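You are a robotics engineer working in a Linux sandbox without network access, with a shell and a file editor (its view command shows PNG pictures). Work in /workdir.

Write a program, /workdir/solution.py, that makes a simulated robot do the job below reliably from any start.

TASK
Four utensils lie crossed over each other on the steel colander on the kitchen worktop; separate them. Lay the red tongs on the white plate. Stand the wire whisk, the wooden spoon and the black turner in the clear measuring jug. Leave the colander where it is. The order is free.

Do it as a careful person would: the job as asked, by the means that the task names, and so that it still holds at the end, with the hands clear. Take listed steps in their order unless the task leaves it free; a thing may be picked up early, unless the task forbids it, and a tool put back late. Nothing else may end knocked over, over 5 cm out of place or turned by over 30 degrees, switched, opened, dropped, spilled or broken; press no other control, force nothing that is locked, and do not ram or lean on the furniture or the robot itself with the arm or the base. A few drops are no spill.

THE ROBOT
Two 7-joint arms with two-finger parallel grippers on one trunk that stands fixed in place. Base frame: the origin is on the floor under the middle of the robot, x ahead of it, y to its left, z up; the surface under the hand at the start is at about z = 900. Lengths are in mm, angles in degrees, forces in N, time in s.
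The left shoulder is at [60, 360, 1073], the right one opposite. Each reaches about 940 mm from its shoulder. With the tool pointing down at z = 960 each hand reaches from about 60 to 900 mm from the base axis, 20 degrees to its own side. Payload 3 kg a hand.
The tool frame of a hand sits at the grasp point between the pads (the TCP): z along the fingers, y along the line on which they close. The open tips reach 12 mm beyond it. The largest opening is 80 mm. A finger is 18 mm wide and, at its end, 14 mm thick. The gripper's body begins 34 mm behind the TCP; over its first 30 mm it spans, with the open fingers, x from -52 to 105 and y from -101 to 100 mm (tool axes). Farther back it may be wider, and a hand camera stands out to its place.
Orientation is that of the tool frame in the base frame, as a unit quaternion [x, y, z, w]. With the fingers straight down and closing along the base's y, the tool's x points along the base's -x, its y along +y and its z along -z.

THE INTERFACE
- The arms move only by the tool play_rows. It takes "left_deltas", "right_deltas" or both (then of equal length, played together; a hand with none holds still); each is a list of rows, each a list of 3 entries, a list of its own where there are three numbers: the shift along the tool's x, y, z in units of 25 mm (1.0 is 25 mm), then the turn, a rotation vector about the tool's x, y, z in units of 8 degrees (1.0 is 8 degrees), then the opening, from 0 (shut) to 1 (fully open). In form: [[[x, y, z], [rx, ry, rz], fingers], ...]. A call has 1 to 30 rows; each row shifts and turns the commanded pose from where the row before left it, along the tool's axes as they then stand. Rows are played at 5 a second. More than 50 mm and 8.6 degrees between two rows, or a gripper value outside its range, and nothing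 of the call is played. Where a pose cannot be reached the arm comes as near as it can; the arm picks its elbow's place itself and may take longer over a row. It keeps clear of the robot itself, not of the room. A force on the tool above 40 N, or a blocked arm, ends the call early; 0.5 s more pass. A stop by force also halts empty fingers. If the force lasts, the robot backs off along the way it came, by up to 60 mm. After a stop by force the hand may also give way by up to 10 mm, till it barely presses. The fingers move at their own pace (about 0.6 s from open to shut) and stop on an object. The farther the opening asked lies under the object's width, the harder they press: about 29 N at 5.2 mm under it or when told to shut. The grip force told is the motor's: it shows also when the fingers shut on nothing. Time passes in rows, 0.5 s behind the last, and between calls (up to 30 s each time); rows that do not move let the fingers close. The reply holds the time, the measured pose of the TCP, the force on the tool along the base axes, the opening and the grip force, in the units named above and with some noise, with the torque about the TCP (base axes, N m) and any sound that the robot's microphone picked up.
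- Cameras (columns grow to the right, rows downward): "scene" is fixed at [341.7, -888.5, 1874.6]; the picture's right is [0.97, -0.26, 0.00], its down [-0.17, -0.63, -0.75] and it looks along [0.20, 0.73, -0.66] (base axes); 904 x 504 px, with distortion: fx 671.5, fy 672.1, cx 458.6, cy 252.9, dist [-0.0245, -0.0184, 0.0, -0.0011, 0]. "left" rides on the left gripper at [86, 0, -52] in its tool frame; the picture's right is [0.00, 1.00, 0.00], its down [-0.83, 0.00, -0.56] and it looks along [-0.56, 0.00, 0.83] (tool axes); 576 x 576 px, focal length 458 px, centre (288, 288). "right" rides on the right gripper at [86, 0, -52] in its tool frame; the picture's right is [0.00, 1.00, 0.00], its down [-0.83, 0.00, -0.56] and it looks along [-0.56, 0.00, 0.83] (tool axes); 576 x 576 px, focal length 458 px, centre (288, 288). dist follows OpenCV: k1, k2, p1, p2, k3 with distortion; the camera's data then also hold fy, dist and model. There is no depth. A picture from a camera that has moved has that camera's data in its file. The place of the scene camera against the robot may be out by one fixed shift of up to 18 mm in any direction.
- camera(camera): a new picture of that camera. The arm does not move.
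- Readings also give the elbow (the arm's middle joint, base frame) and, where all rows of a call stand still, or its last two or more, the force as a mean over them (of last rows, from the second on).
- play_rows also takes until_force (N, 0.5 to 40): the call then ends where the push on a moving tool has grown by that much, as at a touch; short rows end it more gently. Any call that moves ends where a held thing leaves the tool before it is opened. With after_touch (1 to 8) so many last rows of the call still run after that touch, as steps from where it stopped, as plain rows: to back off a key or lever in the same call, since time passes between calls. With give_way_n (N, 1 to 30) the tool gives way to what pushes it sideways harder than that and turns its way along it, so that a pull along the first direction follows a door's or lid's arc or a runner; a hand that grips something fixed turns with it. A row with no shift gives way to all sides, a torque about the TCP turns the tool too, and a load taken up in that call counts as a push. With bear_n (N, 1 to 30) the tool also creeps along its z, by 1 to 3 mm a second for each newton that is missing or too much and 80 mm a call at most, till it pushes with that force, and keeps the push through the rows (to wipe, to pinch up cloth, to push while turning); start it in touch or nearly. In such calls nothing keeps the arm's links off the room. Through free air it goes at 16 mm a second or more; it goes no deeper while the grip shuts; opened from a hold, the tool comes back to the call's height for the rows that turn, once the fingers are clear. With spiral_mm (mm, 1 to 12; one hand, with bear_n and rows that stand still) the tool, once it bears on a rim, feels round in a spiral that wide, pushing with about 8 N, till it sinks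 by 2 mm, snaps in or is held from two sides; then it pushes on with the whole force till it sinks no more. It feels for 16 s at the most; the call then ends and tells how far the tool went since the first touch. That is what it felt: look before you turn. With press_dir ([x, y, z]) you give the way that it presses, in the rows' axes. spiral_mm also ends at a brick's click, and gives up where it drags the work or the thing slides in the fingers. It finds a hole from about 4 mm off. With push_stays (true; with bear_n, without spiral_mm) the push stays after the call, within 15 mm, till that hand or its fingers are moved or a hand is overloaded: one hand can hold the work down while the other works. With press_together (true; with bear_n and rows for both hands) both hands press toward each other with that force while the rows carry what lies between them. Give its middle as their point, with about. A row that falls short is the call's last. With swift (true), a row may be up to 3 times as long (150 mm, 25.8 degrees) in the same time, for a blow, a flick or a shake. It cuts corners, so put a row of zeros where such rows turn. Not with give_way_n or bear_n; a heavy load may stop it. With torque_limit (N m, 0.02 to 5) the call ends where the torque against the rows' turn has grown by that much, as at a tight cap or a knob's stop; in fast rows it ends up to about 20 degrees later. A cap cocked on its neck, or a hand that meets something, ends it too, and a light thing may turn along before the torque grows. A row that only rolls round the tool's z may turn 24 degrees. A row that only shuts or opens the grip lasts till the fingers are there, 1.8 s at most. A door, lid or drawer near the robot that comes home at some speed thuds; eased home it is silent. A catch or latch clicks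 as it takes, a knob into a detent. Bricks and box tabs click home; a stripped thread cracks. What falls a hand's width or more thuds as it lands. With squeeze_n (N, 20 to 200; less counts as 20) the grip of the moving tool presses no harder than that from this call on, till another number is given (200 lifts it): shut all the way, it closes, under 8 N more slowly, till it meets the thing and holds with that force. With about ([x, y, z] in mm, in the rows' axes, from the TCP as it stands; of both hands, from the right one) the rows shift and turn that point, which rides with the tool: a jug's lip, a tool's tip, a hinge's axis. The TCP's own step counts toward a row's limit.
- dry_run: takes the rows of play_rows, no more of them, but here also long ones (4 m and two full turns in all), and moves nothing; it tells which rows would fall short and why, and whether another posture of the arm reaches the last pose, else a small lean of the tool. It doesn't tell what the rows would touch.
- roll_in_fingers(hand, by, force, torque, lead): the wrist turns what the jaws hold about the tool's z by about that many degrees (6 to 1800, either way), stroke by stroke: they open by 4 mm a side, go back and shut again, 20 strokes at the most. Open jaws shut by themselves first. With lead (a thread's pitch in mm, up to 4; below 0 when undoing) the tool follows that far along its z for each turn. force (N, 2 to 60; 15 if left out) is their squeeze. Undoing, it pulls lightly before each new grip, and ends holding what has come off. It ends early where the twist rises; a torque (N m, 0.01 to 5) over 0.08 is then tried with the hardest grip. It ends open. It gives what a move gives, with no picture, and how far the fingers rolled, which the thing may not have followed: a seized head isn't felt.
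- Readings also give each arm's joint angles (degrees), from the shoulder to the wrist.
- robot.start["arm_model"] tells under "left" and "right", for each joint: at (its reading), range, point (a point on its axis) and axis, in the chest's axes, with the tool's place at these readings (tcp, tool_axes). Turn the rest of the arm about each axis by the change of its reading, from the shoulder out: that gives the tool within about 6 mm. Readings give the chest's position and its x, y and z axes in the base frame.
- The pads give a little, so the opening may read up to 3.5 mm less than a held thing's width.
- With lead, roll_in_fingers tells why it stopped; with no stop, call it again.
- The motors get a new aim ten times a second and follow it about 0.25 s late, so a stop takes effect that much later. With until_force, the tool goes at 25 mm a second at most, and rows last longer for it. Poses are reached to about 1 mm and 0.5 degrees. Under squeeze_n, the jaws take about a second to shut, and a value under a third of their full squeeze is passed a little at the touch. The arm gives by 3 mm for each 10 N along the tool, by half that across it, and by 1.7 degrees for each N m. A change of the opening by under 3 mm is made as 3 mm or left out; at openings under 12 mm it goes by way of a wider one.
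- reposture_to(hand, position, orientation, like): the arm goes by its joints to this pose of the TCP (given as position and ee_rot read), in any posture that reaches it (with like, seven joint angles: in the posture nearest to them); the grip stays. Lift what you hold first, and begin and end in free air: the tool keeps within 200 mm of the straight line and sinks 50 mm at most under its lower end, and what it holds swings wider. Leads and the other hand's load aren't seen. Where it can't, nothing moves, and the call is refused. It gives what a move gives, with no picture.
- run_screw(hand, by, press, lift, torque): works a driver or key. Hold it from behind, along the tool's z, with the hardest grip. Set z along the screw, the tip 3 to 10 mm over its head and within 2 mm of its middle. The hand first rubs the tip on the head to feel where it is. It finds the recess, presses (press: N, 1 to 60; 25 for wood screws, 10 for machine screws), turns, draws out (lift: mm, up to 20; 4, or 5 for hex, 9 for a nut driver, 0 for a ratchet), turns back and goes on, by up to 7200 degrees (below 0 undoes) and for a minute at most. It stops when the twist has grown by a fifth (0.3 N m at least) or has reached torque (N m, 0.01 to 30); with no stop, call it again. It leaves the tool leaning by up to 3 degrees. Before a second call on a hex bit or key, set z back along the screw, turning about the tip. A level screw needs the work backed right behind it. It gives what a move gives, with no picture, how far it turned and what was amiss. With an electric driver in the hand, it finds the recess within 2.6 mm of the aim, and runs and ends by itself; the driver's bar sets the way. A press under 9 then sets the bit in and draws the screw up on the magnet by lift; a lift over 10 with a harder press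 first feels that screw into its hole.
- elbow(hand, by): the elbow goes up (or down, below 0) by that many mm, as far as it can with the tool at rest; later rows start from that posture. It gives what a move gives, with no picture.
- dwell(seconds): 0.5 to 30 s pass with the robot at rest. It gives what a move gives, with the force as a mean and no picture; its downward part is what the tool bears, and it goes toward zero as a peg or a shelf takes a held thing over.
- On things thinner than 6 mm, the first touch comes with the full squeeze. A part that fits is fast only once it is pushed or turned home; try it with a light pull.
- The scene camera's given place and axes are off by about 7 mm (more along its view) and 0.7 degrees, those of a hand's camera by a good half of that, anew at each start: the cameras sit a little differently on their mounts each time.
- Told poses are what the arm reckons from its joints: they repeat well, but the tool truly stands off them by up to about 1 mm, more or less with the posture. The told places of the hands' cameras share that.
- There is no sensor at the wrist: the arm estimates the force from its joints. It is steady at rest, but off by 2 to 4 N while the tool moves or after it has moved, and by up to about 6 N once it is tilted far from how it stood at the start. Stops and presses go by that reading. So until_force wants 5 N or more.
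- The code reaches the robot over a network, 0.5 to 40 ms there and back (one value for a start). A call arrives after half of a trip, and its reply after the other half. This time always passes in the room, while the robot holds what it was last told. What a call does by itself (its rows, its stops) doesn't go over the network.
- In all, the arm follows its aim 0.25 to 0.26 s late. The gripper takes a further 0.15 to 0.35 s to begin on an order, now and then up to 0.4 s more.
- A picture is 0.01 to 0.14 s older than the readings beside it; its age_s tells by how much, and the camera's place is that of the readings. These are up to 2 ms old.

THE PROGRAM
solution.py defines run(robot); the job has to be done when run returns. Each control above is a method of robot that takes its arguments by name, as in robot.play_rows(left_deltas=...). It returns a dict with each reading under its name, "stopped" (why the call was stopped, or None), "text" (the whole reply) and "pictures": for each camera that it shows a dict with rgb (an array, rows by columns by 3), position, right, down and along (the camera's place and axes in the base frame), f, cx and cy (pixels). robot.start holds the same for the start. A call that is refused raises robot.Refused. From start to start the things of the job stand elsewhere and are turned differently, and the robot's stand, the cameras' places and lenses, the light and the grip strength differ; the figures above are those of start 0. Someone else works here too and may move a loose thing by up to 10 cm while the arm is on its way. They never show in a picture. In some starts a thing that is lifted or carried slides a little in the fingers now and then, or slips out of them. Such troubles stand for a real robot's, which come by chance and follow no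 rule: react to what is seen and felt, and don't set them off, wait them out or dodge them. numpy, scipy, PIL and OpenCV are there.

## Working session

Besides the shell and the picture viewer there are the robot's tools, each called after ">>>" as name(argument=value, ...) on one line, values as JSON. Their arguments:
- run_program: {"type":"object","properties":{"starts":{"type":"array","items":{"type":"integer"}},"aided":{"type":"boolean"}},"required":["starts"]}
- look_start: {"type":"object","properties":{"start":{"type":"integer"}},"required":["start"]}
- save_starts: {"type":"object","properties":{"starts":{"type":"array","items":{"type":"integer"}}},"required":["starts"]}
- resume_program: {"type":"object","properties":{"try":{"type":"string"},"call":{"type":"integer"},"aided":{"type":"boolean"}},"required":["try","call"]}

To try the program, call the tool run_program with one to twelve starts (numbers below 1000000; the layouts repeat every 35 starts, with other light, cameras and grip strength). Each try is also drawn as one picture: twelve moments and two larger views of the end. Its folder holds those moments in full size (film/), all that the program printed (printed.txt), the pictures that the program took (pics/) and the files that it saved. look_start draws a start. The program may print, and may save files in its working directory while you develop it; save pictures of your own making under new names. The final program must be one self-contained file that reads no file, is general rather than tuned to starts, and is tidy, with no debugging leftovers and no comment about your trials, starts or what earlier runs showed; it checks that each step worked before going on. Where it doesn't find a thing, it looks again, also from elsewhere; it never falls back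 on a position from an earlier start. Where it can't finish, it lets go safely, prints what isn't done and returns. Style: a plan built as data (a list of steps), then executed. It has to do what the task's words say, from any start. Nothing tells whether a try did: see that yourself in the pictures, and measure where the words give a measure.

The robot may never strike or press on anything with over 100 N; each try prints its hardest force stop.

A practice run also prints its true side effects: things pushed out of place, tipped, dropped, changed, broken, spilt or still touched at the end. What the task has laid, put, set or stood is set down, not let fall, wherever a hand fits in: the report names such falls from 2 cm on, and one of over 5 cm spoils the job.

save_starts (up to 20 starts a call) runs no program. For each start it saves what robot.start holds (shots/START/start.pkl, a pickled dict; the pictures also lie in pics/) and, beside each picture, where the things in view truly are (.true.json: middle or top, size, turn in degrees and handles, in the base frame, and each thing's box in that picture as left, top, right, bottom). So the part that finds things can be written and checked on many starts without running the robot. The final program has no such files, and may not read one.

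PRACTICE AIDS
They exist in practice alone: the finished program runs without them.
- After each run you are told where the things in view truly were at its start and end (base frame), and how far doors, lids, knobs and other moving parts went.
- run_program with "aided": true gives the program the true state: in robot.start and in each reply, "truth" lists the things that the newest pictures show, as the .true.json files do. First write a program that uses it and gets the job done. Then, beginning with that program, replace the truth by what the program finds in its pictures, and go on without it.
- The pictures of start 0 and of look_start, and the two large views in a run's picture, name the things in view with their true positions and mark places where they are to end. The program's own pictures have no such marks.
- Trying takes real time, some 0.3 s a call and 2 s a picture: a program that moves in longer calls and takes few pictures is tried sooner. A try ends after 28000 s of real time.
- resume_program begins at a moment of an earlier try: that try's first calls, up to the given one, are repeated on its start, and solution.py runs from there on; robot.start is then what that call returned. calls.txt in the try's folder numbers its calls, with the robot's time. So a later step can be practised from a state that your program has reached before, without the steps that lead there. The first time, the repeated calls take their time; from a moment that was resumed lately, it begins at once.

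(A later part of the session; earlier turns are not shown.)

```bash
cd /workdir && cat src/p8_job.py
```

```text
# ---------------------------------------------------------------------------------- the job

GOALS = {"tongs": "plate", "whisk": "jug", "spoon": "jug", "turner": "jug"}
TOUCH = 10.0                # force at which a move near things is given up
SLIGHT = 14.0               # a change that moves the hand up to this far is made up for without planning anew
RINGS = {"colander": [(165, 1035)], "plate": [(145, 925)], "jug": [(55, 900), (95, 1045), (120, 1150)]}
SEARCH_SPOTS = [(-440, -450), (-440, -150), (-150, -150), (-150, -450), (-420, -800), (-170, -800)]     # kitchen frame


def slope_liking(best):
    """The cost of looking down at another slope than the best."""
    return lambda sights: ((np.degrees(np.arcsin(-sights[:, 2])) - best) / 25) ** 2


def rings(centre, sizes):
    """Points on level circles (radius, height) round a centre."""
    return centre + np.concatenate([radius * heading(np.arange(0, 360, 45.0)) + height * UP
                                    for radius, height in sizes])


def stray(tool, planned):
    """The farthest that any part of the hand stands from where it was to be."""
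    balls = hand_balls(40)[:, :3]
    return np.linalg.norm(apply(tool, balls) - apply(planned, balls), axis=1).max()


class Job:
    """The actions that a plan is made of.  Each raises Trouble if it did not work."""

    def __init__(self, robot):
        self.rig = Rig(robot)
        self.layout = Layout()
        self.eyes = Eyes(self.rig, self.layout)
        self.rng = np.random.default_rng(0)
        self.route = None           # how the present utensil is to be moved
        self.visit = None           # the part of that route which is under way
        self.held = None            # the utensil's name, while it is in a hand
        self.in_hand = None         # its pose in the tool frame, as last seen
        self.way_back = None        # a hand that is in among the things, and the pose to which it can draw back
        self.in_doubt = True        # whether everything has to be looked at before work goes on
        self.failures = Counter()
        self.detours = Counter()    # how often each utensil was laid down for a new grasp
        self.too_far = set()        # the utensils that are hard to reach as things lie now
        self.slid = set()           # those that have been tried for bringing another nearer
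        self.bad_grasps = defaultdict(list)         # where along each utensil a grasp has failed

    # ------------------------------------------------------------------ moving

    def holds(self, hand):
        return self.held is not None and hand == self.route.pick.hand

    def load(self, hand):
        """Balls round the hand and what it holds, in the tool frame."""
        if self.holds(hand):
            return np.concatenate([hand_balls(self.route.pick.grasp.width), held_balls(self.held, self.in_hand)])
        return hand_balls(self.rig.asked[hand])

    def swing(self):
        """How far the held utensil has turned in the fingers."""
        return angle_between(self.in_hand[:3, 0], self.route.pick.grasp.in_hand[:3, 0])

    def body(self, hand):
        return np.concatenate([self.rig.body(hand), placed(self.load(hand), self.rig.tool(hand)) + [0, 0, 0, 10]])

    def path(self, hand, goal, others=()):
        obstacles = surroundings(self.layout, extra=others)
        held = (self.held, self.in_hand, self.swing() > 15) if self.holds(hand) else None
        return safe_path(self.rig.arms[hand], self.rig.joints(hand), goal, obstacles, self.load(hand), self.rng, held)

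    def travel(self, hand, goals):
        """Go to the first of these postures to which there is a way; gives whether there was one."""
        for berth in (0, 30, 60):
            others = [self.body(OTHER[hand]) + [0, 0, 0, berth]]
            path = next(filter(None, (self.path(hand, goal, others) for goal in goals[:4])), None)
            if path is None:
                break
            try:
                self.check_move(hand, self.rig.swing(hand, path, 35 - berth / 3))
                return True
            except self.rig.robot.Refused:
                continue
        return False

    def enter(self, name, visit):
        """Post the idle hand and go to where the visit begins.  If that hand bars the way, it stands aside first."""
        hand, self.visit = visit.hand, visit
        self.post_observer(name)
        if not self.travel(hand, [visit.entry]):
            path = self.path(hand, visit.entry)
            if path is None:
                raise Trouble(f"no way for the {hand} arm")
            self.post_observer(name, np.concatenate([joint_line(a, b)[::15] for a, b in zip(path, path[1:])]))
            self.check_move(hand, self.rig.swing(hand, path, 25))
            self.post_observer(name)
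        self.way_back = hand, self.rig.tool(hand)

    def glide(self, hand, target, **options):
        self.check_move(hand, self.rig.glide(hand, target, **options))

    def check_move(self, hand, stopped):
        if self.holds(hand) and self.rig.width(hand) < 3:
            name, self.held = self.held, None
            self.way_back = self.way_back and (hand, backed(self.rig.tool(hand), APPROACH))
            raise Trouble(f"the {name} slipped out of the fingers")
        if stopped:
            raise Trouble(f"the {hand} arm was stopped: {stopped}")

    def release(self, at):
        """Open as wide as there is room for and draw back, leaving the utensil to come to rest at this pose."""
        hand, opening = self.route.pick.hand, self.route.pick.grasp.opening
        way_out, obstacles = backed(self.rig.tool(hand), np.linspace([0], [APPROACH], 4)), surroundings(self.layout)
        while opening < 80 and obstacles.gap_at(way_out, finger_balls(opening + 4)).min() > 5:
            opening += 4
        self.layout.things[self.held], self.held, self.way_back = at, None, None
        self.rig.fingers(hand, opening)
        self.glide(hand, way_out[-1], speed=40)

    # ------------------------------------------------------------------ looking

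    def place_of(self, name):
        if name not in self.layout.things:
            raise Trouble(f"the {name} is not in sight")
        return self.layout.things[name]

    def look(self, *needed):
        """Follow all things in new pictures.  Those needed must not have gone from where they were."""
        done = [name for name in GOALS if self.is_done(name)]
        self.eyes.renew_views()
        if self.held:
            self.see_in_hand()
        self.eyes.follow_all()
        self.in_doubt |= not all(map(self.is_done, done))
        for name in self.eyes.missed.intersection(needed):
            raise Trouble(f"the {name} is no longer where it was")

    def see_in_hand(self):
        """Find how the held utensil lies in the fingers, from two sides if one leaves a doubt or it has swung far."""
        hand, old = self.route.pick.hand, self.in_hand
        self.in_hand, sure = self.eyes.find_in_hand(hand, self.held, old)
        if not sure or self.swing() > 30:
            self.post_observer(self.held, [self.rig.joints(hand)], elsewhere=True)
            self.eyes.add_views([OTHER[hand]])
            self.in_hand, _ = self.eyes.find_in_hand(hand, self.held, old)

    def outline(self, vessel):
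        """Points that span a vessel and what lies on it or stands in it."""
        return rings(self.place_of(vessel)[:3, 3], RINGS[vessel])

    def nearer_hand(self, points):
        free = [hand for hand in HANDS if not self.holds(hand)]
        return min(free, key=lambda hand: np.linalg.norm(self.rig.arms[hand].shoulder - points.mean(0)))

    def watch(self, hand, points, liking, keep_out=()):
        """Bring the hand's camera to where it shows the points, clear of keep_out; gives whether it got there."""
        if self.rig.asked[hand] < 80 and surroundings(self.layout).gap_at(self.rig.tool(hand), finger_balls(80)) > 8:
            self.rig.fingers(hand, 80)
        others = [self.body(OTHER[hand]), *keep_out]
        blockers = np.concatenate(keep_out or others) - [0, 0, 0, 25]
        if "colander" in self.layout.things:
            blockers = np.concatenate([blockers, placed(COLANDER_BULK, self.layout.things["colander"])])
        obstacles = surroundings(self.layout, extra=[balls + [0, 0, 0, 25] for balls in others])
        return self.travel(hand, look_postures(self.rig.arms[hand], self.rig.mounts[hand], points, blockers, liking,
                                               obstacles, self.rig.joints(hand)))

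    def second_opinion(self, hand, points):
        """Look at the points from another side than the other hand does."""
        other = unit(points.mean(0) - self.rig.camera(OTHER[hand])[:3, 3])
        from_above = slope_liking(55)
        self.watch(hand, points, lambda sights: from_above(sights) + 4 * shortfall(angle_between(sights, other), 70))

    def post_observer(self, name, way=(), elsewhere=False):
        """Let the idle hand watch the present visit from the side, clear of it and of the other arm's postures way."""
        visit, idle, length = self.visit, OTHER[self.visit.hand], UTENSILS[name].length
        raised = self.rig.tool(visit.hand) @ self.in_hand if elsewhere else shifted(visit.at, visit.rise)
        points = np.concatenate([on_axis(visit.at, 0, 70, 140), on_axis(raised, 0, 40, 80, 140, length)])
        keep_out = [self.rig.body(visit.hand, joints) for joints in (visit.entry, visit.exit, *way)]
        keep_out.append(placed(UTENSILS[name].balls, raised) * [1, 1, 1, 0] + [0, 0, 0, 25])
        present = unit(points.mean(0) - self.rig.camera(idle)[:3, 3])

        def liking(sights):
            return (slope_liking(48)(sights) + 3 * shortfall(np.abs(sights @ visit.tool[:3, 1]), 0.7)
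                    + 12 * elsewhere * shortfall(angle_between(sights, present), 55))

        self.watch(idle, points, liking, keep_out)
        body = self.rig.body(idle, spare=0)
        if (ball_gap(body[:, :3], np.concatenate(keep_out)) < body[:, 3]).any():
            raise Trouble(f"the {idle} arm cannot make way")

    def look_around(self, names):
        """Look from elsewhere for as long as any of these things is missing."""
        for spot in apply(self.layout.kitchen, np.column_stack([SEARCH_SPOTS, np.zeros(len(SEARCH_SPOTS))])):
            missing = [name for name in names if name not in self.layout.things]
            if not missing:
                return
            points = rings(spot, [(170, TOP)])
            hand = self.nearer_hand(points)
            self.watch(hand, points, slope_liking(65))
            self.eyes.add_views([hand, "scene"])
            self.eyes.update(missing)

    def find_kitchen(self):
        """Find the worktop; if need be, the hands turn where they are to show more."""
        starts = {hand: self.rig.tool(hand) for hand in HANDS}
        for twist in (0, 30, -30):
            if twist:
                for hand in HANDS:
                    self.glide(hand, starts[hand] @ pose(rotation=turn("z", twist)), until_force=TOUCH)
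                self.eyes.add_views()
            if self.eyes.find_kitchen():
                return
        raise Trouble("the worktop is not in sight")

    # ------------------------------------------------------------------ actions

    def back_off(self):
        """Draw a hand that is in among the things back the way it came."""
        if self.way_back:
            (hand, tool), self.way_back = self.way_back, None
            if not self.held:
                self.rig.fingers(hand, self.route.pick.grasp.opening)
            self.glide(hand, tool, until_force=2 * TOUCH)

    def find_vessels(self):
        self.eyes.renew_views()
        if self.layout.kitchen is None:
            self.find_kitchen()
        self.eyes.update(VESSELS)
        self.look_around(VESSELS)

    def survey(self):
        """Find everything from close by."""
        jug, colander = self.outline("jug"), self.outline("colander")
        hand = self.nearer_hand(jug)
        if any(goal == "jug" and self.is_done(name) for name, goal in GOALS.items()):
            self.watch(hand, jug, slope_liking(55))
            self.second_opinion(OTHER[hand], jug)
            self.eyes.add_views([OTHER[hand]])
        else:
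            self.watch(hand, jug[:16], slope_liking(70))
        self.watch(OTHER[hand], colander, slope_liking(55))
        self.eyes.add_views(HANDS)
        self.second_opinion(hand, colander)
        self.eyes.add_views([hand])
        self.eyes.update()
        self.eyes.adjust()
        self.look_around([name for name in LOOKING_ORDER if not self.failures[name] > 2])
        self.in_doubt = False

    def goal_places(self, name):
        for vessel in VESSELS:
            self.place_of(vessel)
        later = [other for other in self.left_to_do() if other != name and other in self.layout.things]
        return goal_places(name, self.layout, self.rig.arms, later)

    def choose_route(self, name):
        """Choose a grasp and a place: at the goal if a grasp serves for that, else on a spare spot.

        A grasp from the side could push the utensil off what it lies on, and is left as the last resort.
        """
        self.place_of(name)
        routes = transfers(self.rig.arms, name, self.layout, self.goal_places(name), not self.detours[name],
                           self.bad_grasps[name])
        if (not routes or angle_between(routes[0].pick.tool[:3, 2], -UP) > 60) and name not in self.too_far:
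            self.too_far.add(name)
            raise Change(f"it is hard to reach the {name}")
        if not routes:
            raise Trouble(f"no hand can take the {name} now")
        self.route = routes[0]

    def choose_slide(self, name):
        """Choose a grasp and a shift by which this utensil brings what lies on it nearer."""
        self.too_far.clear()
        self.slid.add(name)
        routes = slides(self.rig.arms, name, self.lying_on(name)[0], self.layout)
        if not routes:
            raise Change(f"the {name} cannot bring anything nearer")
        self.route = routes[0]

    def grasp_for(self, places):
        """The grasp to reckon with.  A utensil that hangs down in the fingers swings back as it is laid flat."""
        grasp, along = self.route.pick.grasp, inverse(self.in_hand)[0, 3]
        slide = on_axis(self.in_hand, along)[0] - on_axis(grasp.in_hand, along)[0]
        return replace(grasp, in_hand=self.in_hand if places.where == "jug" else shifted(grasp.in_hand, slide))

    def choose_place(self, name):
        """Choose anew where to set the held utensil down: at its goal if the grasp allows, else on a spare spot."""
        hand, goal, routes = self.route.pick.hand, self.goal_places(name), []
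        detour = goal.cost.min(initial=FAR) + REGRASP_COST * (1.5 + 2 * self.detours[name])
        if self.failures[name] > 1 + 2 * self.detours[name]:
            detour = -FAR
        for places, extra in ((goal, 0), (spare_places(name, self.layout, self.rig.arms.values()), detour)):
            grasp = self.grasp_for(places)
            places.rises += apart(name, grasp.in_hand, self.in_hand) * UP
            routes += [Route(self.route.pick, visit, places, visit.cost + extra) for visit in place_options(
                self.rig.arms[hand], name, grasp, places, surroundings(self.layout), self.rig.joints(hand))]
        if not routes:
            raise Trouble(f"no place for the {name} as it is held")
        self.route = min(routes, key=lambda route: route.cost)

    def approach(self, name):
        """Bring the open hand before the utensil, and correct the grasp by what is seen from there."""
        pick = self.route.pick
        self.rig.fingers(pick.hand, pick.grasp.opening)
        self.enter(name, pick)
        self.look(name, *VESSELS)
        at = realigned(pick.at, self.place_of(name))
        tool = at @ inverse(pick.grasp.met)
        room = grasping_gap(tool[None], [pick.grasp], name == "tongs", surroundings(self.layout, (name,)))[0]
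        if stray(tool, pick.tool) > SLIGHT or room < -1:
            self.way_back = None
            raise Change(f"the {name} does not lie as it seemed to")
        self.route.pick = replace(pick, at=at, tool=tool, leave=shifted(tool, (pick.leave - pick.tool)[:3, 3]))

    def grip(self, name):
        pick, hand = self.route.pick, self.route.pick.hand
        self.bad_grasps[name].append(pick.grasp.along)
        self.glide(hand, backed(pick.tool, APPROACH - 12))
        self.glide(hand, pick.tool, until_force=TOUCH)
        self.rig.fingers(hand, 0)
        if self.rig.width(hand) < 3:
            raise Trouble(f"the fingers shut on nothing at the {name}")
        self.held, self.in_hand = name, pick.grasp.in_hand
        del self.layout.things[name]
        self.too_far.clear()

    def slide(self, name):
        """Slide the gripped utensil over the rim, raised just enough to bear what lies on it, and let go."""
        pick, shift = self.route.pick, -self.route.place.rise
        for offset in (BEARING * UP, shift + BEARING * UP):
            if self.rig.glide(pick.hand, shifted(pick.tool, offset), speed=20, until_force=TOUCH):
                break
        moved = (self.rig.tool(pick.hand) - pick.tool)[:3, 3] * [1, 1, 0]
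        self.rig.glide(pick.hand, shifted(pick.tool, moved), speed=20, until_force=TOUCH)
        self.release(shifted(pick.at, moved))
        self.bad_grasps[name].pop()
        self.look()

    def lift(self, name):
        """Lift the gripped utensil, the higher for as long as it sinks in the fingers."""
        hand = self.route.pick.hand
        self.glide(hand, self.route.pick.leave, speed=40)
        self.way_back = None
        for _ in range(3):
            obstacles, before = surroundings(self.layout, extra=[self.body(OTHER[hand])]), self.in_hand
            self.glide(hand, headroom(self.rig.arms[hand], self.rig.joints(hand), obstacles, self.load(hand)))
            self.look()
            if angle_between(self.in_hand[:3, 0], before[:3, 0]) < 6:
                break
        self.bad_grasps[name].pop()

    def drift(self):
        """How far the vessel for which the route is bound has moved since the route was chosen."""
        places = self.route.places
        return self.place_of(places.where)[:3, 3] - places.centre if places.where in VESSELS else np.zeros(3)

    def aim(self, name):
        """The tool pose at which to let go, or None if the utensil or its goal is too far from what was planned."""
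        place, places = self.route.place, self.route.places
        at, in_hand = shifted(place.at, self.drift()), self.grasp_for(places).in_hand
        way_down = shifted(at, np.outer(np.linspace(0.2, 1, 5), place.rise))
        room = surroundings(self.layout, (places.where,)).gap_at(way_down, UTENSILS[name].balls).min()
        tool, sag = at @ inverse(in_hand), apart(name, in_hand, self.in_hand)
        return tool if stray(tool, place.tool) <= SLIGHT and room > -3 and sag < place.rise[2] - 45 else None

    def line_up(self, name):
        """Bring the held utensil part of the way down onto its place; gives the tool pose at which to let go."""
        hand = self.route.pick.hand
        for _ in range(6):
            if self.aim(name) is None:
                self.back_off()
                self.choose_place(name)
            self.enter(name, self.route.place)
            where, rise = self.route.places.where, self.route.place.rise
            self.look(where)
            if (tool := self.aim(name)) is None:
                continue
            self.way_back = hand, shifted(tool, rise)
            self.glide(hand, shifted(tool, rise))
            self.glide(hand, shifted(tool, 0.6 * rise), until_force=TOUCH)
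            self.look(where)
            if (tool := self.aim(name)) is not None:
                return tool
        raise Trouble(f"the {name} could not be lined up")

    def put(self, name):
        """Set the held utensil down; in the jug it is let go only once it is seen to reach down into it."""
        tool = self.line_up(name)
        hand, places = self.route.pick.hand, self.route.places
        self.glide(hand, shifted(tool, 0.5 * self.route.place.rise), until_force=TOUCH)
        stopped = self.rig.glide(hand, tool, until_force=TOUCH)
        self.check_move(hand, stopped if stray(self.rig.tool(hand), tool) > SLIGHT else None)
        at = shifted(self.route.place.at, self.drift())
        if places.where == "jug":
            self.look()
            at = self.rig.tool(hand) @ self.in_hand
            if not self.is_at_goal(name, at):
                raise Trouble(f"the {name} did not go down into the jug")
            at = settled(name, self.place_of("jug"), lean_way(self.place_of("jug"), at))
        self.release(at)
        self.detours[name] += places.where not in VESSELS
        self.look()

    def inspect(self, name):
        """Look from close by at the utensil that was set down, and see whether it is at its goal."""
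        place, where = self.route.place, self.route.places.where
        points = self.outline(where) if where in VESSELS else on_axis(place.at, -40, UTENSILS[name].length + 40)
        self.second_opinion(place.hand, points)
        self.look(*GOALS)
        if name not in self.eyes.seen or (where in VESSELS and not self.is_done(name)):
            raise Trouble(f"the {name} is not seen at the {where}")
        if where not in VESSELS:
            raise Change(f"the {name} was laid down for a new grasp")

    def let_go(self):
        """If nothing better can be done with a held utensil: lower it till it touches something, and open."""
        if self.held:
            hand = self.route.pick.hand
            tool = self.rig.tool(hand)
            self.rig.glide(hand, shifted(tool, (TOP - tool[2, 3]) * UP), until_force=TOUCH)
            self.release(self.rig.tool(hand) @ self.in_hand)

    def withdraw(self):
        """Take any hand that is still close to something away from it."""
        for hand in HANDS if "colander" in self.layout.things else ():
            if full_gap(self.rig.arms[hand], self.rig.joints(hand), surroundings(self.layout), self.load(hand)) < 20:
                self.watch(hand, self.outline("colander"), slope_liking(60))

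    # ------------------------------------------------------------------ the state of the job

    def is_at_goal(self, name, at):
        end, middle = on_axis(at, 0, UTENSILS[name].length / 2) - self.place_of(GOALS[name])[:3, 3]
        if GOALS[name] == "plate":
            return np.hypot(*middle[:2]) < 0.55 * PLATE_RADIUS and middle[2] < PLATE_RIM + 35
        return np.hypot(*end[:2]) < JUG_MOUTH and end[2] < JUG_FLOOR + 45 and angle_between(at[:3, 0], UP) < 45

    def is_done(self, name):
        things = self.layout.things
        return name in things and GOALS[name] in things and self.is_at_goal(name, things[name])

    def left_to_do(self):
        return [name for name in GOALS if not self.is_done(name)]

    def lies_under(self, name, other):
        """Whether lifting the one utensil would lift the other."""
        things = self.layout.things
        if name == other or name not in things or other not in things:
            return False
        own, others = (placed(UTENSILS[n].balls, things[n]) for n in (name, other))
        above, below = ((ball_gap(own[:, :3] + height * UP, others) - own[:, 3]).min() for height in (18, -18))
        return above < min(0, below)

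    def lying_on(self, name):
        return [other for other in self.left_to_do() if self.lies_under(name, other)]

    def bearer_of(self, name):
        """The utensil under this one that is best slid to bring it nearer, if there is any.  It must bear no other."""
        under = [other for other in self.left_to_do() if other not in self.slid and self.lying_on(other) == [name]]
        return min(under, default=None, key=lambda other: remoteness(crossing(other, name, self.layout), self.rig.arms))


# ---------------------------------------------------------------------------------- the plan

ROUNDS = 30                 # how often a plan may be made
PATIENCE = 5                # how often one utensil, or the survey, may fail


@dataclass
class Step:
    action: str             # a method of Job
    name: str = None        # the utensil that it deals with


FRESH_START = [Step("back_off"), Step("find_vessels")]
ENDING = [Step("back_off"), Step("let_go"), Step("withdraw")]


def build_plan(job):
    """The steps still to do.  Utensils that lie on top come first, and those that gave trouble wait.

    If only one that is hard to reach is free, it is first brought nearer on the utensil under it.
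    """
    if job.held:
        steps = FRESH_START + [Step(action, job.held) for action in ("choose_place", "put", "inspect")]
        return steps if job.failures[job.held] + job.failures[None] <= PATIENCE else ENDING
    if job.in_doubt:
        return FRESH_START + [Step("survey")] if job.failures[None] < PATIENCE else []
    given_up = [name for name in job.left_to_do() if job.failures[name] >= PATIENCE]
    waiting = [name for name in job.left_to_do()
               if not any(name == other or job.lies_under(name, other) for other in given_up)]
    plan = []
    while waiting:
        covered = [name for name in waiting if any(job.lies_under(name, other) for other in waiting)]
        name = min(waiting, key=lambda n: (n in covered, n in job.too_far, job.failures[n]))
        waiting.remove(name)
        if not plan and name in job.too_far and (bearer := job.bearer_of(name)):
            plan += [Step(action, bearer) for action in ("choose_slide", "approach", "grip", "slide")]
            plan += FRESH_START + [Step("survey")]
        plan += [Step(action, name) for action in ("choose_route", "approach", "grip", "lift", "put", "inspect")]
    return plan


def execute(job, plan):
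    """Do the steps in order, till one does not work."""
    for step in plan:
        try:
            getattr(job, step.action)(*filter(None, [step.name]))
        except Change as change:
            print(f"Planning anew: {change}.")
            return
        except (Trouble, job.rig.robot.Refused) as trouble:
            print(f"Trouble in {step.action}: {trouble}.")
            job.failures[step.name] += 1
            job.in_doubt = True
            return


def run(robot):
    job = Job(robot)
    for _ in range(ROUNDS):
        plan = build_plan(job)
        if not plan:
            break
        execute(job, plan)
    for step in ENDING:
        execute(job, [step])
    left = [f"{name} to the {GOALS[name]}" for name in job.left_to_do()]
    print("Not done: " + ", ".join(left) if left else "All four utensils are in place.")
```

```bash
cd /workdir && cat src/p4_plan.py
```

```text
# ---------------------------------------------------------------------------------- choosing grasps and places

APPROACH = 50.0             # straight run of the hand along its fingers, to and from a utensil
FINGER_PLAY = 24.0          # how much wider than the utensil the fingers open
LINK_MARGIN = 4.0
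STANDING_GRIP = 185.0       # held at least this far from its handle's end, a utensil reaches the jug's floor
REGRASP_COST = 5.0
SKEW = 28.0                 # a thin shaft may be met askew by this angle; it turns square as the fingers shut
BEARING = 7.0               # raised by this much, a utensil bears the one that lies across it
DOWNWARD = np.diag([-1.0, 1.0, -1.0])


@dataclass
class Grasp:
    in_hand: np.ndarray     # the utensil's pose in the tool frame
    met: np.ndarray         # the same before the fingers shut
    skew: float
    width: float
    cost: float
    kind: tuple             # grasps of one kind allow much the same places

    @property
    def opening(self):
        return min(4 * np.ceil((self.width + FINGER_PLAY + abs(self.skew) / 4) / 4), 80.0)

    @property
    def along(self):
        return inverse(self.in_hand)[0, 3]


@dataclass
class Visit:
    """A straight way in, a grasp or release at tool, and a straight way out."""
    hand: str
    grasp: Grasp
    at: np.ndarray          # the utensil's pose
    rise: np.ndarray        # the shift from there to where it is clear of things
    entry: np.ndarray       # joints at which the way in begins
    tool: np.ndarray
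    leave: np.ndarray       # tool pose at which the way out ends
    exit: np.ndarray        # joints there
    cost: float


@dataclass
class Places:
    """Poses at which a utensil may be let go, their costs, and the shifts from which it is lowered onto them."""
    where: str
    centre: np.ndarray      # where that vessel stood when they were chosen
    poses: np.ndarray
    cost: np.ndarray
    rises: np.ndarray


@dataclass
class Route:
    pick: Visit
    place: Visit
    places: Places
    cost: float


def held_balls(name, in_hand):
    return placed(tongs_balls(8) if name == "tongs" else UTENSILS[name].balls, in_hand)


def backed(tools, distance):
    return shifted(tools, -distance * tools[..., :3, 2])


def shortfall(gap, enough):
    """0 for a gap that is enough, rising to 1 for none."""
    return np.clip(1 - gap / enough, 0, None) ** 2


def cheapest(group, cost):
    """The index of the cheapest entry in each group."""
    order = np.lexsort((cost, group))
    return order[np.unique(group[order], return_index=True)[1]]


@cache
def grasps_of(name):
    """Every way to close the fingers across the utensil without the hand's body meeting it.

    Skew grasps are kept where they let the hand come more from the side, which adds to its reach.
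    """
    utensil, found = UTENSILS[name], []
    for x, z, width in utensil.grips:
        flat = not utensil.is_round or (name == "spoon" and width > 20)
        rolls = np.arange(-50, 51, 10) if flat else np.arange(-80, 81, 10)
        face, pitch, roll, flip, shallow, skew = grid(
            utensil.faces, np.arange(-60, 61, 10), rolls, (0, 180), (0, 3, 5, 6.5, 8) if width < 35 else (0, 2.5),
            (0, -SKEW, SKEW) if width < 15 else (0,))
        rotation = turn("XY", face + roll, pitch) @ DOWNWARD @ turn("z", flip)
        in_hand = inverse(pose([x, 0, z] - shallow[:, None] * rotation[:, :, 2], rotation))
        met = in_hand @ pose((x, 0, 0), turn("z", skew)) @ pose((-x, 0, 0))
        useful = (np.abs(met[:, 2, 1]) > np.abs(in_hand[:, 2, 1]) + 0.1) & (np.abs(roll) <= 40) & (shallow <= 5)
        body, kept = np.zeros(len(met)), useful | (skew == 0)
        balls = apply(np.array([in_hand[kept], met[kept]]), utensil.balls[:, :3])
        body[kept] = (ball_gap(balls, HAND_BALLS) - utensil.balls[:, 3]).min((0, 2))
        cost = (((x - utensil.balance) / 90) ** 2 + (pitch / 65) ** 2 + (shallow / 5) ** 2
                + (roll / (25 if flat else 60)) ** 2 + (skew / 17) ** 2 + shortfall(body, 10)
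                + 2 * (flat and utensil.is_round))
        found += [Grasp(in_hand[i], met[i], skew[i], width, cost[i],
                        (x // 25, face[i], pitch[i], flip[i], skew[i], roll[i] // 20 * flat))
                  for i in np.flatnonzero(body > 1)]
    return found


def work_postures(arm, tools, entries, leaves, obstacles, carried):
    """Postures in which the arm can run entry - tool - leave: (index, entry joints, exit joints, cost)."""
    index, joints = arm.postures(tools, step=4.0, slack=6.0)
    gap = link_gap(arm, joints, obstacles, carried)
    slack, ends = arm.slack(joints), np.stack([joints, joints])
    for side, targets in enumerate((entries, leaves)):
        for share in (0.5, 1.0):
            good = gap > LINK_MARGIN
            index, joints, gap, slack, ends = index[good], joints[good], gap[good], slack[good], ends[:, good]
            target = shifted(tools[index], share * (targets[index, :3, 3] - tools[index, :3, 3]))
            q, there = arm.follow(ends[side], target)
            smooth = there & (np.abs(q - ends[side]).max(1) < 32) & (q[:, 3] > 32) & (arm.slack(q) > 4)
            gap = np.where(smooth, np.minimum(gap, link_gap(arm, q, obstacles, carried)), 0)
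            slack, ends[side] = np.minimum(slack, arm.slack(q)), q
    cost = 2 * shortfall(gap, 36) + 1.5 * shortfall(slack, 30) + 1.5 * shortfall(joints[:, 3] - 27, 30)
    cost += 0.7 * shortfall(np.abs(joints[:, 5]), 20) + shortfall(100 - np.abs(joints[:, 0]), 40)
    good = gap > LINK_MARGIN
    return index[good], ends[0, good], ends[1, good], cost[good]


def grasping_gap(tools, grasps, squeezes, obstacles):
    """The hand's least gap as it comes in and shuts.  The fingertips may all but touch the worktop."""
    obstacles = replace(obstacles, kitchen=shifted(obstacles.kitchen, -5 * UP))
    gap = np.where(apply(tools, finger_balls(40)[:, :3])[..., 2].min(1) < TOP + 2.5, 0.0, FAR)
    sizes = np.array([(grasp.opening, 10 if squeezes else grasp.width - 4) for grasp in grasps]).reshape(-1, 2)
    for opening, shut in np.unique(sizes, axis=0):
        fingers = np.concatenate([finger_balls(width) for width in np.arange(shut, opening, 16)])
        stages = [(hand_balls(opening), distance) for distance in (0, 12, 25, APPROACH)] + [(fingers, 0)]
        for balls, distance in stages:
            some = np.flatnonzero((sizes == (opening, shut)).all(1) & (gap > 0))
            gap[some] = np.minimum(gap[some], obstacles.gap_at(backed(tools[some], distance), balls) - distance / 10)
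    return gap


def pick_options(arm, name, at, obstacles, enough=40, least=0.0, shunned=()):
    """Visits that take the utensil, at least so far from its end; the best of each kind, cheapest first.

    shunned: distances from its end at which a grasp has failed.
    """
    grasps = [g for g in grasps_of(name) if g.kind[0] * 25 + 25 > least and g.along >= least - 6]
    tools = at @ inverse(np.array([g.met for g in grasps]))
    wrist = backed(tools, TOOL_LENGTH)[:, :3, 3]
    chosen = np.flatnonzero((tools[:, 2, 2] < -0.1) & (np.linalg.norm(wrist - arm.shoulder, axis=1) < 810)
                            & (obstacles.gap(backed(tools, TOOL_LENGTH + 38)[:, None, :3, 3], 52) > LINK_MARGIN))
    askew = np.array([i for i in chosen if grasps[i].skew], int)
    squared = tools[askew] @ np.reshape([grasps[i].in_hand for i in askew], (-1, 4, 4))
    chosen = np.setdiff1d(chosen, askew[obstacles.gap_at(shifted(squared, BEARING * UP), UTENSILS[name].balls) < 0])
    gap = grasping_gap(tools[chosen], [grasps[i] for i in chosen], name == "tongs", obstacles)
    chosen, gap = chosen[gap > 2], gap[gap > 2]
    cost = np.array([grasps[i].cost + 2 * sum(abs(grasps[i].along - x) < 25 for x in shunned) for i in chosen])
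    cost = cost + 5 * shortfall(gap, 10)
    inward = unit((arm.shoulder - at[:3, 3]) * [1, 1, 0])
    best, waiting = {}, list(np.argsort(cost))
    while waiting and len(best) < enough:
        batch, waiting = np.array(waiting[:120]), waiting[120:]
        some = tools[chosen[batch]]
        leaves = shifted(some, 42 * UP + 10 * inward)
        index, entry, out, strain = work_postures(arm, some, backed(some, APPROACH), leaves, obstacles, HAND_BALLS)
        for i in cheapest(index, strain):
            grasp, total = grasps[chosen[batch[index[i]]]], cost[batch[index[i]]] + strain[i]
            if grasp.kind not in best or total < best[grasp.kind].cost:
                best[grasp.kind] = Visit(arm.hand, grasp, at, 100 * UP, entry[i], some[index[i]],
                                         leaves[index[i]], out[i], total)
        waiting = [i for i in waiting
                   if grasps[chosen[i]].kind not in best or cost[i] + 0.3 < best[grasps[chosen[i]].kind].cost]
    return sorted(best.values(), key=lambda v: v.cost)


def headroom(arm, joints, obstacles, carried):
    """The tool pose to which the hand can rise in a straight line, drawing in toward the shoulder if it must."""
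    tool = arm.tool(joints)
    inward = unit((arm.shoulder - tool[:3, 3]) * [1, 1, 0])
    ways, joints = UP + np.outer((0, 0.3, 0.6, 1.0), inward), np.tile(joints, (4, 1))
    going = np.ones(4, bool)
    least = min(full_gap(arm, joints[:1], obstacles, carried)[0] - 2, 12)
    best = tool
    for height in range(10, 81, 10):
        targets = shifted(np.tile(tool, (4, 1, 1)), height * ways)
        joints, there = arm.follow(joints, targets)
        going &= there & (joints[:, 3] > 32) & (arm.slack(joints) > 4)
        going &= full_gap(arm, joints, obstacles, carried) > least
        if going.any():
            best = targets[going.argmax()]
    return best


def resting(name, poses, height):
    """The poses, raised or lowered till the utensil's lowest point is at that height."""
    balls = UTENSILS[name].balls
    lowest = poses[..., 2, 3] + (poses[..., 2, :3] @ balls[:, :3].T - balls[:, 3]).min(-1)
    return shifted(poses, (height - lowest)[..., None] * UP)


@cache
def leaning_poses(name):
    """Poses in a jug at the origin: the handle's end on the floor, the shaft just short of the rim."""
    balls = UTENSILS[name].balls
    spin, lane, lean, foot = grid(np.arange(0, 360, 30), np.arange(-33, 34, 11),
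                                  np.arange(12, 37), np.arange(-42, 13, 2))
    keep = (np.hypot(foot + np.tan(np.radians(lean)) * (JUG_RIM - JUG_FLOOR), lane) - JUG_MOUTH + 18) ** 2 < 18 ** 2
    spin, lane, lean, foot = (a[keep & (np.hypot(foot, lane) < JUG_FOOT - 5)] for a in (spin, lane, lean, foot))
    poses = resting(name, pose(np.stack([foot, lane, 0 * foot], -1), turn("YX", lean - 90, spin)), JUG_FLOOR + 2)
    gaps = vessel_gap(apply(poses, balls[:, :3]), (0, 0), JUG_WALL[1:]) - balls[:, 3]
    good = np.flatnonzero(gaps.min(1) > 2.5)
    rim_gap = gaps[:, balls[:, 0] > 100].min(1)
    cost = ((35 - lean) / 14) ** 2 + (rim_gap / 12) ** 2 + 0.5 * shortfall(gaps.min(1), 7)
    best = good[cheapest((spin * 1000 + lane * 10 + (foot > -15))[good], cost[good])]
    return poses[best], cost[best]


def settled(name, jug, ways):
    """How a utensil comes to rest in the jug when it leans these ways."""
    return resting(name, pose(jug[:3, 3] - 40 * heading(ways), turn("ZY", ways, 34 - 90)), JUG_FLOOR)


def lean_way(jug, poses):
    """The bearing at which leaning utensils cross the jug's rim."""
    at_rim = poses[..., :3, 3] + poses[..., :3, 0] * ((JUG_RIM - poses[..., 2, 3]) / poses[..., 2, 0])[..., None]
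    return np.degrees(np.arctan2(at_rim[..., 1] - jug[1, 3], at_rim[..., 0] - jug[0, 3]))


def clear_places(where, name, poses, ways, layout, room):
    """Keep the places onto which the utensil can be lowered without meeting other things, by the best of the ways.

    ways: for each way down, its rises and its costs.
    """
    obstacles, costs = surroundings(layout, (name, where)), []
    for rises, cost in ways:
        gap = np.full(len(poses), FAR)
        for share in np.linspace(0, 1, 9):
            some = gap > room / 16
            raised = shifted(poses, share * rises)[some]
            gap[some] = np.minimum(gap[some], obstacles.gap_at(raised, UTENSILS[name].balls))
        costs.append(np.where(gap > room / 16, cost + 3 * shortfall(gap, room), np.inf))
    cost, rises = np.min(costs, 0), np.choose(np.argmin(costs, 0)[:, None], [rises for rises, _ in ways])
    good = np.isfinite(cost)
    return Places(where, layout.things[where][:3, 3], poses[good], cost[good], rises[good])


def jug_places(name, layout, hindrance):
    """hindrance(ways): what leaning those ways costs the work still to come."""
    jug, (poses, cost) = layout.things["jug"], leaning_poses(name)
    bearings = pose(jug[:3, 3], turn("z", np.arange(0, 360, 15)))
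    poses, cost = (bearings[:, None] @ poses).reshape(-1, 4, 4), np.tile(cost, len(bearings))
    cost = cost + hindrance(lean_way(jug, poses))
    foot, lean = (poses[:, :3, 3] - jug[:3, 3]) * [1, 1, 0], unit(poses[:, :3, 0] * [1, 1, 0])
    inward = np.maximum(-dot(foot, lean), 0)[:, None] * lean        # brings the foot through the mouth clear of the rim
    ways = [((JUG_RIM - JUG_FLOOR + 20) * UP + share * inward,
             cost + 2 * shortfall(JUG_MOUTH - 10 - np.linalg.norm(foot + 0.85 * share * inward, axis=1), 30))
            for share in (0.25, 0.75)]
    return clear_places("jug", name, poses, ways, layout, 14)


def plate_places(layout):
    """The tongs lying across the plate, their middle over its middle."""
    way, along, across, roll = grid(np.arange(0, 360, 10), (-18, 0, 18), (-18, 0, 18), (-14, 0, 14))
    poses = (pose(layout.things["plate"][:3, 3] + (PLATE_RIM + 16) * UP, turn("z", way))
             @ pose(np.stack([along - UTENSILS["tongs"].length / 2, across, 0 * way], -1), turn("x", roll)))
    cost = (along ** 2 + across ** 2) / 600 + (roll / 11) ** 2
    return clear_places("plate", "tongs", poses, [(70 * UP, cost)], layout, 20)


def spare_places(name, layout, arms):
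    """Free spots to lay a utensil down for a new grasp, best with its head toward a shoulder at a handy distance."""
    utensil = UTENSILS[name]
    spins = np.arange(-90, 91, 30) if name == "whisk" else np.arange(-40, 41, 20)
    x, y, way, face, spin, drop = grid(np.arange(-500, -99, 50), np.arange(-1000, -99, 50), np.arange(0, 360, 20),
                                       utensil.faces, spins, (4, 11))
    middles = pose(np.stack([x, y, 0 * x], -1), turn("ZYX", way, -utensil.slope, face + spin))
    local = middles @ pose((-utensil.length / 2, 0, 0))
    ends = apply(local, np.array([(0, 0, 0), (utensil.length, 0, 0)]))
    on_hob = (ends[..., 1] < WORKTOP[1] - 30).all(1) & (ends[..., 1] > -1070).all(1)
    good = (ends[..., 0] > WORKTOP[0] + 50).all(1) & (on_hob | (ends[..., 1] > WORKTOP[1] + 30).all(1))
    poses = resting(name, layout.kitchen @ local[good], TOP + drop[good])
    neck = apply(poses, np.array([(200.0, 0, 0)]))[:, 0]
    reach = [(neck - arm.shoulder) * [1, 1, 0] for arm in arms]
    cost = np.min([((np.linalg.norm(r, axis=1) - 620) / 130) ** 2 + (angle_between(-r, poses[:, :3, 0]) / 50) ** 2
                   for r in reach], 0) + (0.5 * on_hob + (spin / 35) ** 2 * (name != "whisk") + drop / 20)[good]
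    obstacles = surroundings(layout, (name,))
    for height in (110, 240):       # room for the hand and the wrist that will take it again
        cost += 6 * shortfall(obstacles.gap((neck + height * (UP + poses[:, :3, 0] / 2))[:, None], 45), 60)
    poses, cost = poses[cost < 8], cost[cost < 8]
    over_plate = np.array([(*layout.things["plate"][:2, 3], TOP + 55, PLATE_RADIUS - 10)])
    good = surroundings(layout, (name,), [over_plate]).gap_at(shifted(poses, 45 * UP), utensil.balls) > 30
    return Places("spare spot", None, poses[good], cost[good], np.tile(70 * UP, (good.sum(), 1)))


def crossing(name, top, layout):
    """The point at which the utensil top lies on this one."""
    points = placed(UTENSILS[top].balls, layout.things[top])[:, :3]
    return points[ball_gap(points, placed(UTENSILS[name].balls, layout.things[name])).argmin()]


def remoteness(points, arms):
    """How far the points are from the nearer shoulder."""
    return np.min([np.linalg.norm(points - arm.shoulder, axis=-1) for arm in arms.values()], 0)


def rim_places(name, top, layout, arms):
    """Poses to which a utensil can be slid so that it brings the top nearer, and still bridges the colander."""
    utensil, centre, load = UTENSILS[name], layout.things["colander"][:3, 3], crossing(name, top, layout)
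    shifts = np.column_stack(grid(np.arange(-70, 71, 5), np.arange(-70, 71, 5), [0]))
    points = [*on_axis(layout.things[name], 16, utensil.length - 16, utensil.balance - 25, utensil.balance + 25), load]
    outside = np.linalg.norm((points + shifts[:, None] - centre)[..., :2], axis=-1) > RIM_RADIUS
    gain = remoteness(load, arms) - remoteness(load + shifts, arms)
    good = (outside == (True, True, False, False, False)).all(1) & (gain > 12)
    obstacles = surroundings(layout, (name, top, "colander"))
    for share in (0.5, 1.0):
        good &= obstacles.gap_at(shifted(layout.things[name], share * shifts + BEARING * UP), utensil.balls) > 0
    cost = np.linalg.norm(shifts, axis=1) / 15 + (gain[good].max(initial=0) - gain) / 4
    return Places("colander", centre, shifted(layout.things[name], shifts[good]), cost[good], -shifts[good])


def place_options(arm, name, grasp, places, obstacles, start, most=40):
    """Visits that set the held utensil down, cheapest first, counting the way from the joints start."""
    tools = places.poses @ inverse(grasp.in_hand)
    outward = unit((tools[:, :3, 3] - arm.shoulder) * [1, 1, 0])
    wrist = backed(tools, TOOL_LENGTH)[:, :3, 3]
    swing = np.arccos(np.clip(((arm.tool(start)[:3, :3] * tools[:, :3, :3]).sum((1, 2)) - 1) / 2, -1, 1))
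    chosen = np.flatnonzero((tools[:, 2, 2] < 0.2) & (dot(tools[:, :3, 2], outward) > -0.6)
                            & (np.linalg.norm(wrist - arm.shoulder, axis=1) < 810))
    chosen = chosen[obstacles.gap(wrist[chosen, None], 55) > LINK_MARGIN]
    chosen = chosen[np.argsort((places.cost + 0.4 * swing)[chosen])[:900]]
    balls, gap = hand_balls(grasp.opening), np.full(len(chosen), FAR)
    spare = 0 if places.where == "spare spot" else 3
    for back, up in ((0, 0), (0.5, 0), (1, 0), (0, 0.2), (0, 0.4), (0, 0.7), (0, 1)):
        moved = shifted(backed(tools[chosen], back * APPROACH), up * places.rises[chosen])
        gap = np.minimum(gap, obstacles.gap_at(moved, balls) - 4 * (back + up > 0))
        chosen, gap = chosen[gap > spare], gap[gap > spare]
    cost = places.cost[chosen] + (2.5 * shortfall(gap, 22) if spare else shortfall(gap, 6))
    order = np.argsort(cost + 0.4 * swing[chosen])
    load, visits = np.concatenate([HAND_BALLS, held_balls(name, grasp.in_hand)]), []
    for first in range(0, len(order), most):
        batch = order[first:first + most]
        if visits and cost[batch].min() + 1.5 > min(v.cost for v in visits):
            break
        some, poses, rises = (each[chosen[batch]] for each in (tools, places.poses, places.rises))
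        leaves = backed(some, APPROACH)
        index, entry, out, strain = work_postures(arm, some, shifted(some, rises), leaves, obstacles, load)
        total = cost[batch][index] + strain + joint_distance(entry, start) / 80
        visits += [Visit(arm.hand, grasp, poses[k], rises[k], entry[i], some[k], leaves[k], out[i], total[i])
                   for i in cheapest(index, total) for k in [index[i]]]
    return sorted(visits, key=lambda v: v.cost)


def hindrance_for(name, layout, arms, later):
    """The cost of standing this utensil a given way, for taking the later ones afterwards.

    It may come to rest some way off that bearing, and steeper than foreseen.
    """
    ways = np.arange(0, 360, 15.0)
    standing = apply(settled(name, layout.things["jug"], ways), UTENSILS[name].balls[:, :3])
    radii = UTENSILS[name].balls @ (0.07, 0, 0, 1)
    cost, obstacles = np.zeros(len(ways)), surroundings(layout, (name, *later))
    for other in later:
        options = []
        for arm in arms.values():
            for least, extra in ((STANDING_GRIP, 0), (0, REGRASP_COST / 2)):
                for visit in pick_options(arm, other, layout.things[other], obstacles, 15, least):
                    links, tools = arm.balls(np.array([visit.entry, visit.exit]))
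                    body = [np.column_stack([part, LINK_RADII + LINK_SPARE]) for part in links]
                    body += [placed(hand_balls(50), tool) for tool in (*tools, visit.tool)]
                    gap = (ball_gap(standing, np.concatenate(body)) - radii).min(1)
                    options.append(visit.cost + extra + 8 * shortfall(np.maximum(gap, -10), 45))
        if options:
            best = np.mean([np.roll(np.min(options, 0), step) for step in range(-2, 3)], 0)
            cost += best - best.min()
    outward = layout.things["jug"][:3, 3] * [1, 1, 0] - (arms["left"].shoulder + arms["right"].shoulder) * [0.5, 0.5, 0]
    toward_robot = np.maximum(angle_between(heading(ways), outward) - 60, 0)
    cost += any(other != "tongs" for other in later) * (toward_robot / 60) ** 2
    return lambda way: np.interp(way, ways, cost, period=360)


def pairings(arms, name, picks, places, obstacles, budget=14):
    """Routes from the most promising picks to the places, cheapest first."""
    found = []
    for count, pick in enumerate(sorted(picks, key=lambda v: v.cost)):
        if count >= (budget if found else 4 * budget) or (found and pick.cost + 1 > min(r.cost for r in found)):
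            break
        found += [Route(pick, place, places, pick.cost + place.cost)
                  for place in place_options(arms[pick.hand], name, pick.grasp, places, obstacles, pick.exit)[:2]]
    return sorted(found, key=lambda route: route.cost)


def goal_places(name, layout, arms, later):
    if name == "tongs":
        return plate_places(layout)
    return jug_places(name, layout, hindrance_for(name, layout, arms, later))


def transfers(arms, name, layout, goal, may_regrasp, shunned):
    """Routes that take the utensil to its goal, or else to a spare spot, cheapest first."""
    obstacles, at = surroundings(layout, (name,)), layout.things[name]
    least = STANDING_GRIP if goal.where == "jug" else 0.0
    picks = [v for arm in arms.values() for v in pick_options(arm, name, at, obstacles, 40, least, shunned)]
    found = pairings(arms, name, picks, goal, obstacles)
    if not found or (may_regrasp and found[0].cost > goal.cost.min() + REGRASP_COST + 2):
        spots = spare_places(name, layout, arms.values())
        picks = [v for arm in arms.values() for v in pick_options(arm, name, at, obstacles, 15, 0, shunned)]
        found += [replace(route, cost=route.cost + REGRASP_COST + goal.cost.min(initial=0))
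                  for route in pairings(arms, name, picks, spots, obstacles, 6)]
    return sorted(found, key=lambda route: route.cost)


def slides(arms, name, top, layout):
    """Routes that slide a utensil over the colander's rim with the top on it, cheapest first."""
    picks = [v for arm in arms.values()
             for v in pick_options(arm, name, layout.things[name], surroundings(layout, (name,)))]
    return pairings(arms, name, picks, rim_places(name, top, layout, arms), surroundings(layout, (name, top)))


# ---------------------------------------------------------------------------------- choosing where to look from

def hidden(eyes, points, balls, kitchen):
    """Which points (n, 3) the balls and the furniture hide from each eye (m, 3): (m, n)."""
    sight = points - eyes[:, None]
    to_ball = balls[:, :3] - eyes[:, None]
    length = np.linalg.norm(sight, axis=-1)[..., None]
    along = sight @ np.swapaxes(to_ball, 1, 2) / length
    behind = (dot(to_ball, to_ball)[:, None] - along ** 2 < balls[:, 3] ** 2) & (along > 0) & (along < length - 8)
    return behind.any(-1) | (free_sight(kitchen, eyes[:, None], sight) < 1)


def look_postures(arm, mount, points, blockers, liking, obstacles, start):
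    """Postures in which the hand's camera shows the points, best first.  liking(sights) is the cost of a direction."""
    middle = (points.min(0) + points.max(0)) / 2
    way, height, distance = grid(np.arange(0, 360, 15), np.arange(20, 81, 12), np.arange(280, 701, 60))
    facing = turn("ZY", way, 90 + height)
    eyes = middle - distance[:, None] * facing[:, :, 2]
    unseen = in_batches(lambda some: hidden(some, points, blockers, obstacles.kitchen), eyes, 100)
    cost = distance / 130 + liking(facing[:, :, 2]) + 10 * unseen.mean(1)
    near = (np.linalg.norm(eyes - arm.shoulder, axis=1) < 850) & (obstacles.gap(eyes[:, None], 25) > 40)
    index, roll = grid(np.flatnonzero(near), np.arange(0, 360, 20))
    cameras = pose(eyes[index], facing[index] @ turn("z", roll) @ turn("x", -4))
    seen = apply(inverse(cameras), points)
    right, down = np.abs(seen[..., 0] / seen[..., 2]), seen[..., 1] / seen[..., 2]
    cut_off = (np.maximum(right, np.abs(down)) > 0.58) | ((right > 0.35) & (down > 0.27))      # or behind a finger
    cost, tools = cost[index] + 14 * cut_off.mean(1), cameras @ inverse(mount)
    order, found = np.argsort(cost), []
    for first in range(0, len(order), 300):
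        batch = order[first:first + 300]
        if found and cost[batch[0]] + 0.6 > min(found)[0]:
            break
        batch = batch[obstacles.gap_at(tools[batch], HAND_BALLS) > 35]
        index, joints = arm.postures(tools[batch], step=15.0, slack=10.0)
        gap = full_gap(arm, joints, obstacles, hand_balls(80))
        total = cost[batch][index] + joint_distance(joints, start) / 90 + 4 * shortfall(gap, FAR) + 99 * (gap < 25)
        found += [(total[i], tuple(joints[i])) for i in cheapest(index, total) if gap[i] >= 25]
    return [np.array(joints) for _, joints in sorted(found)]
```

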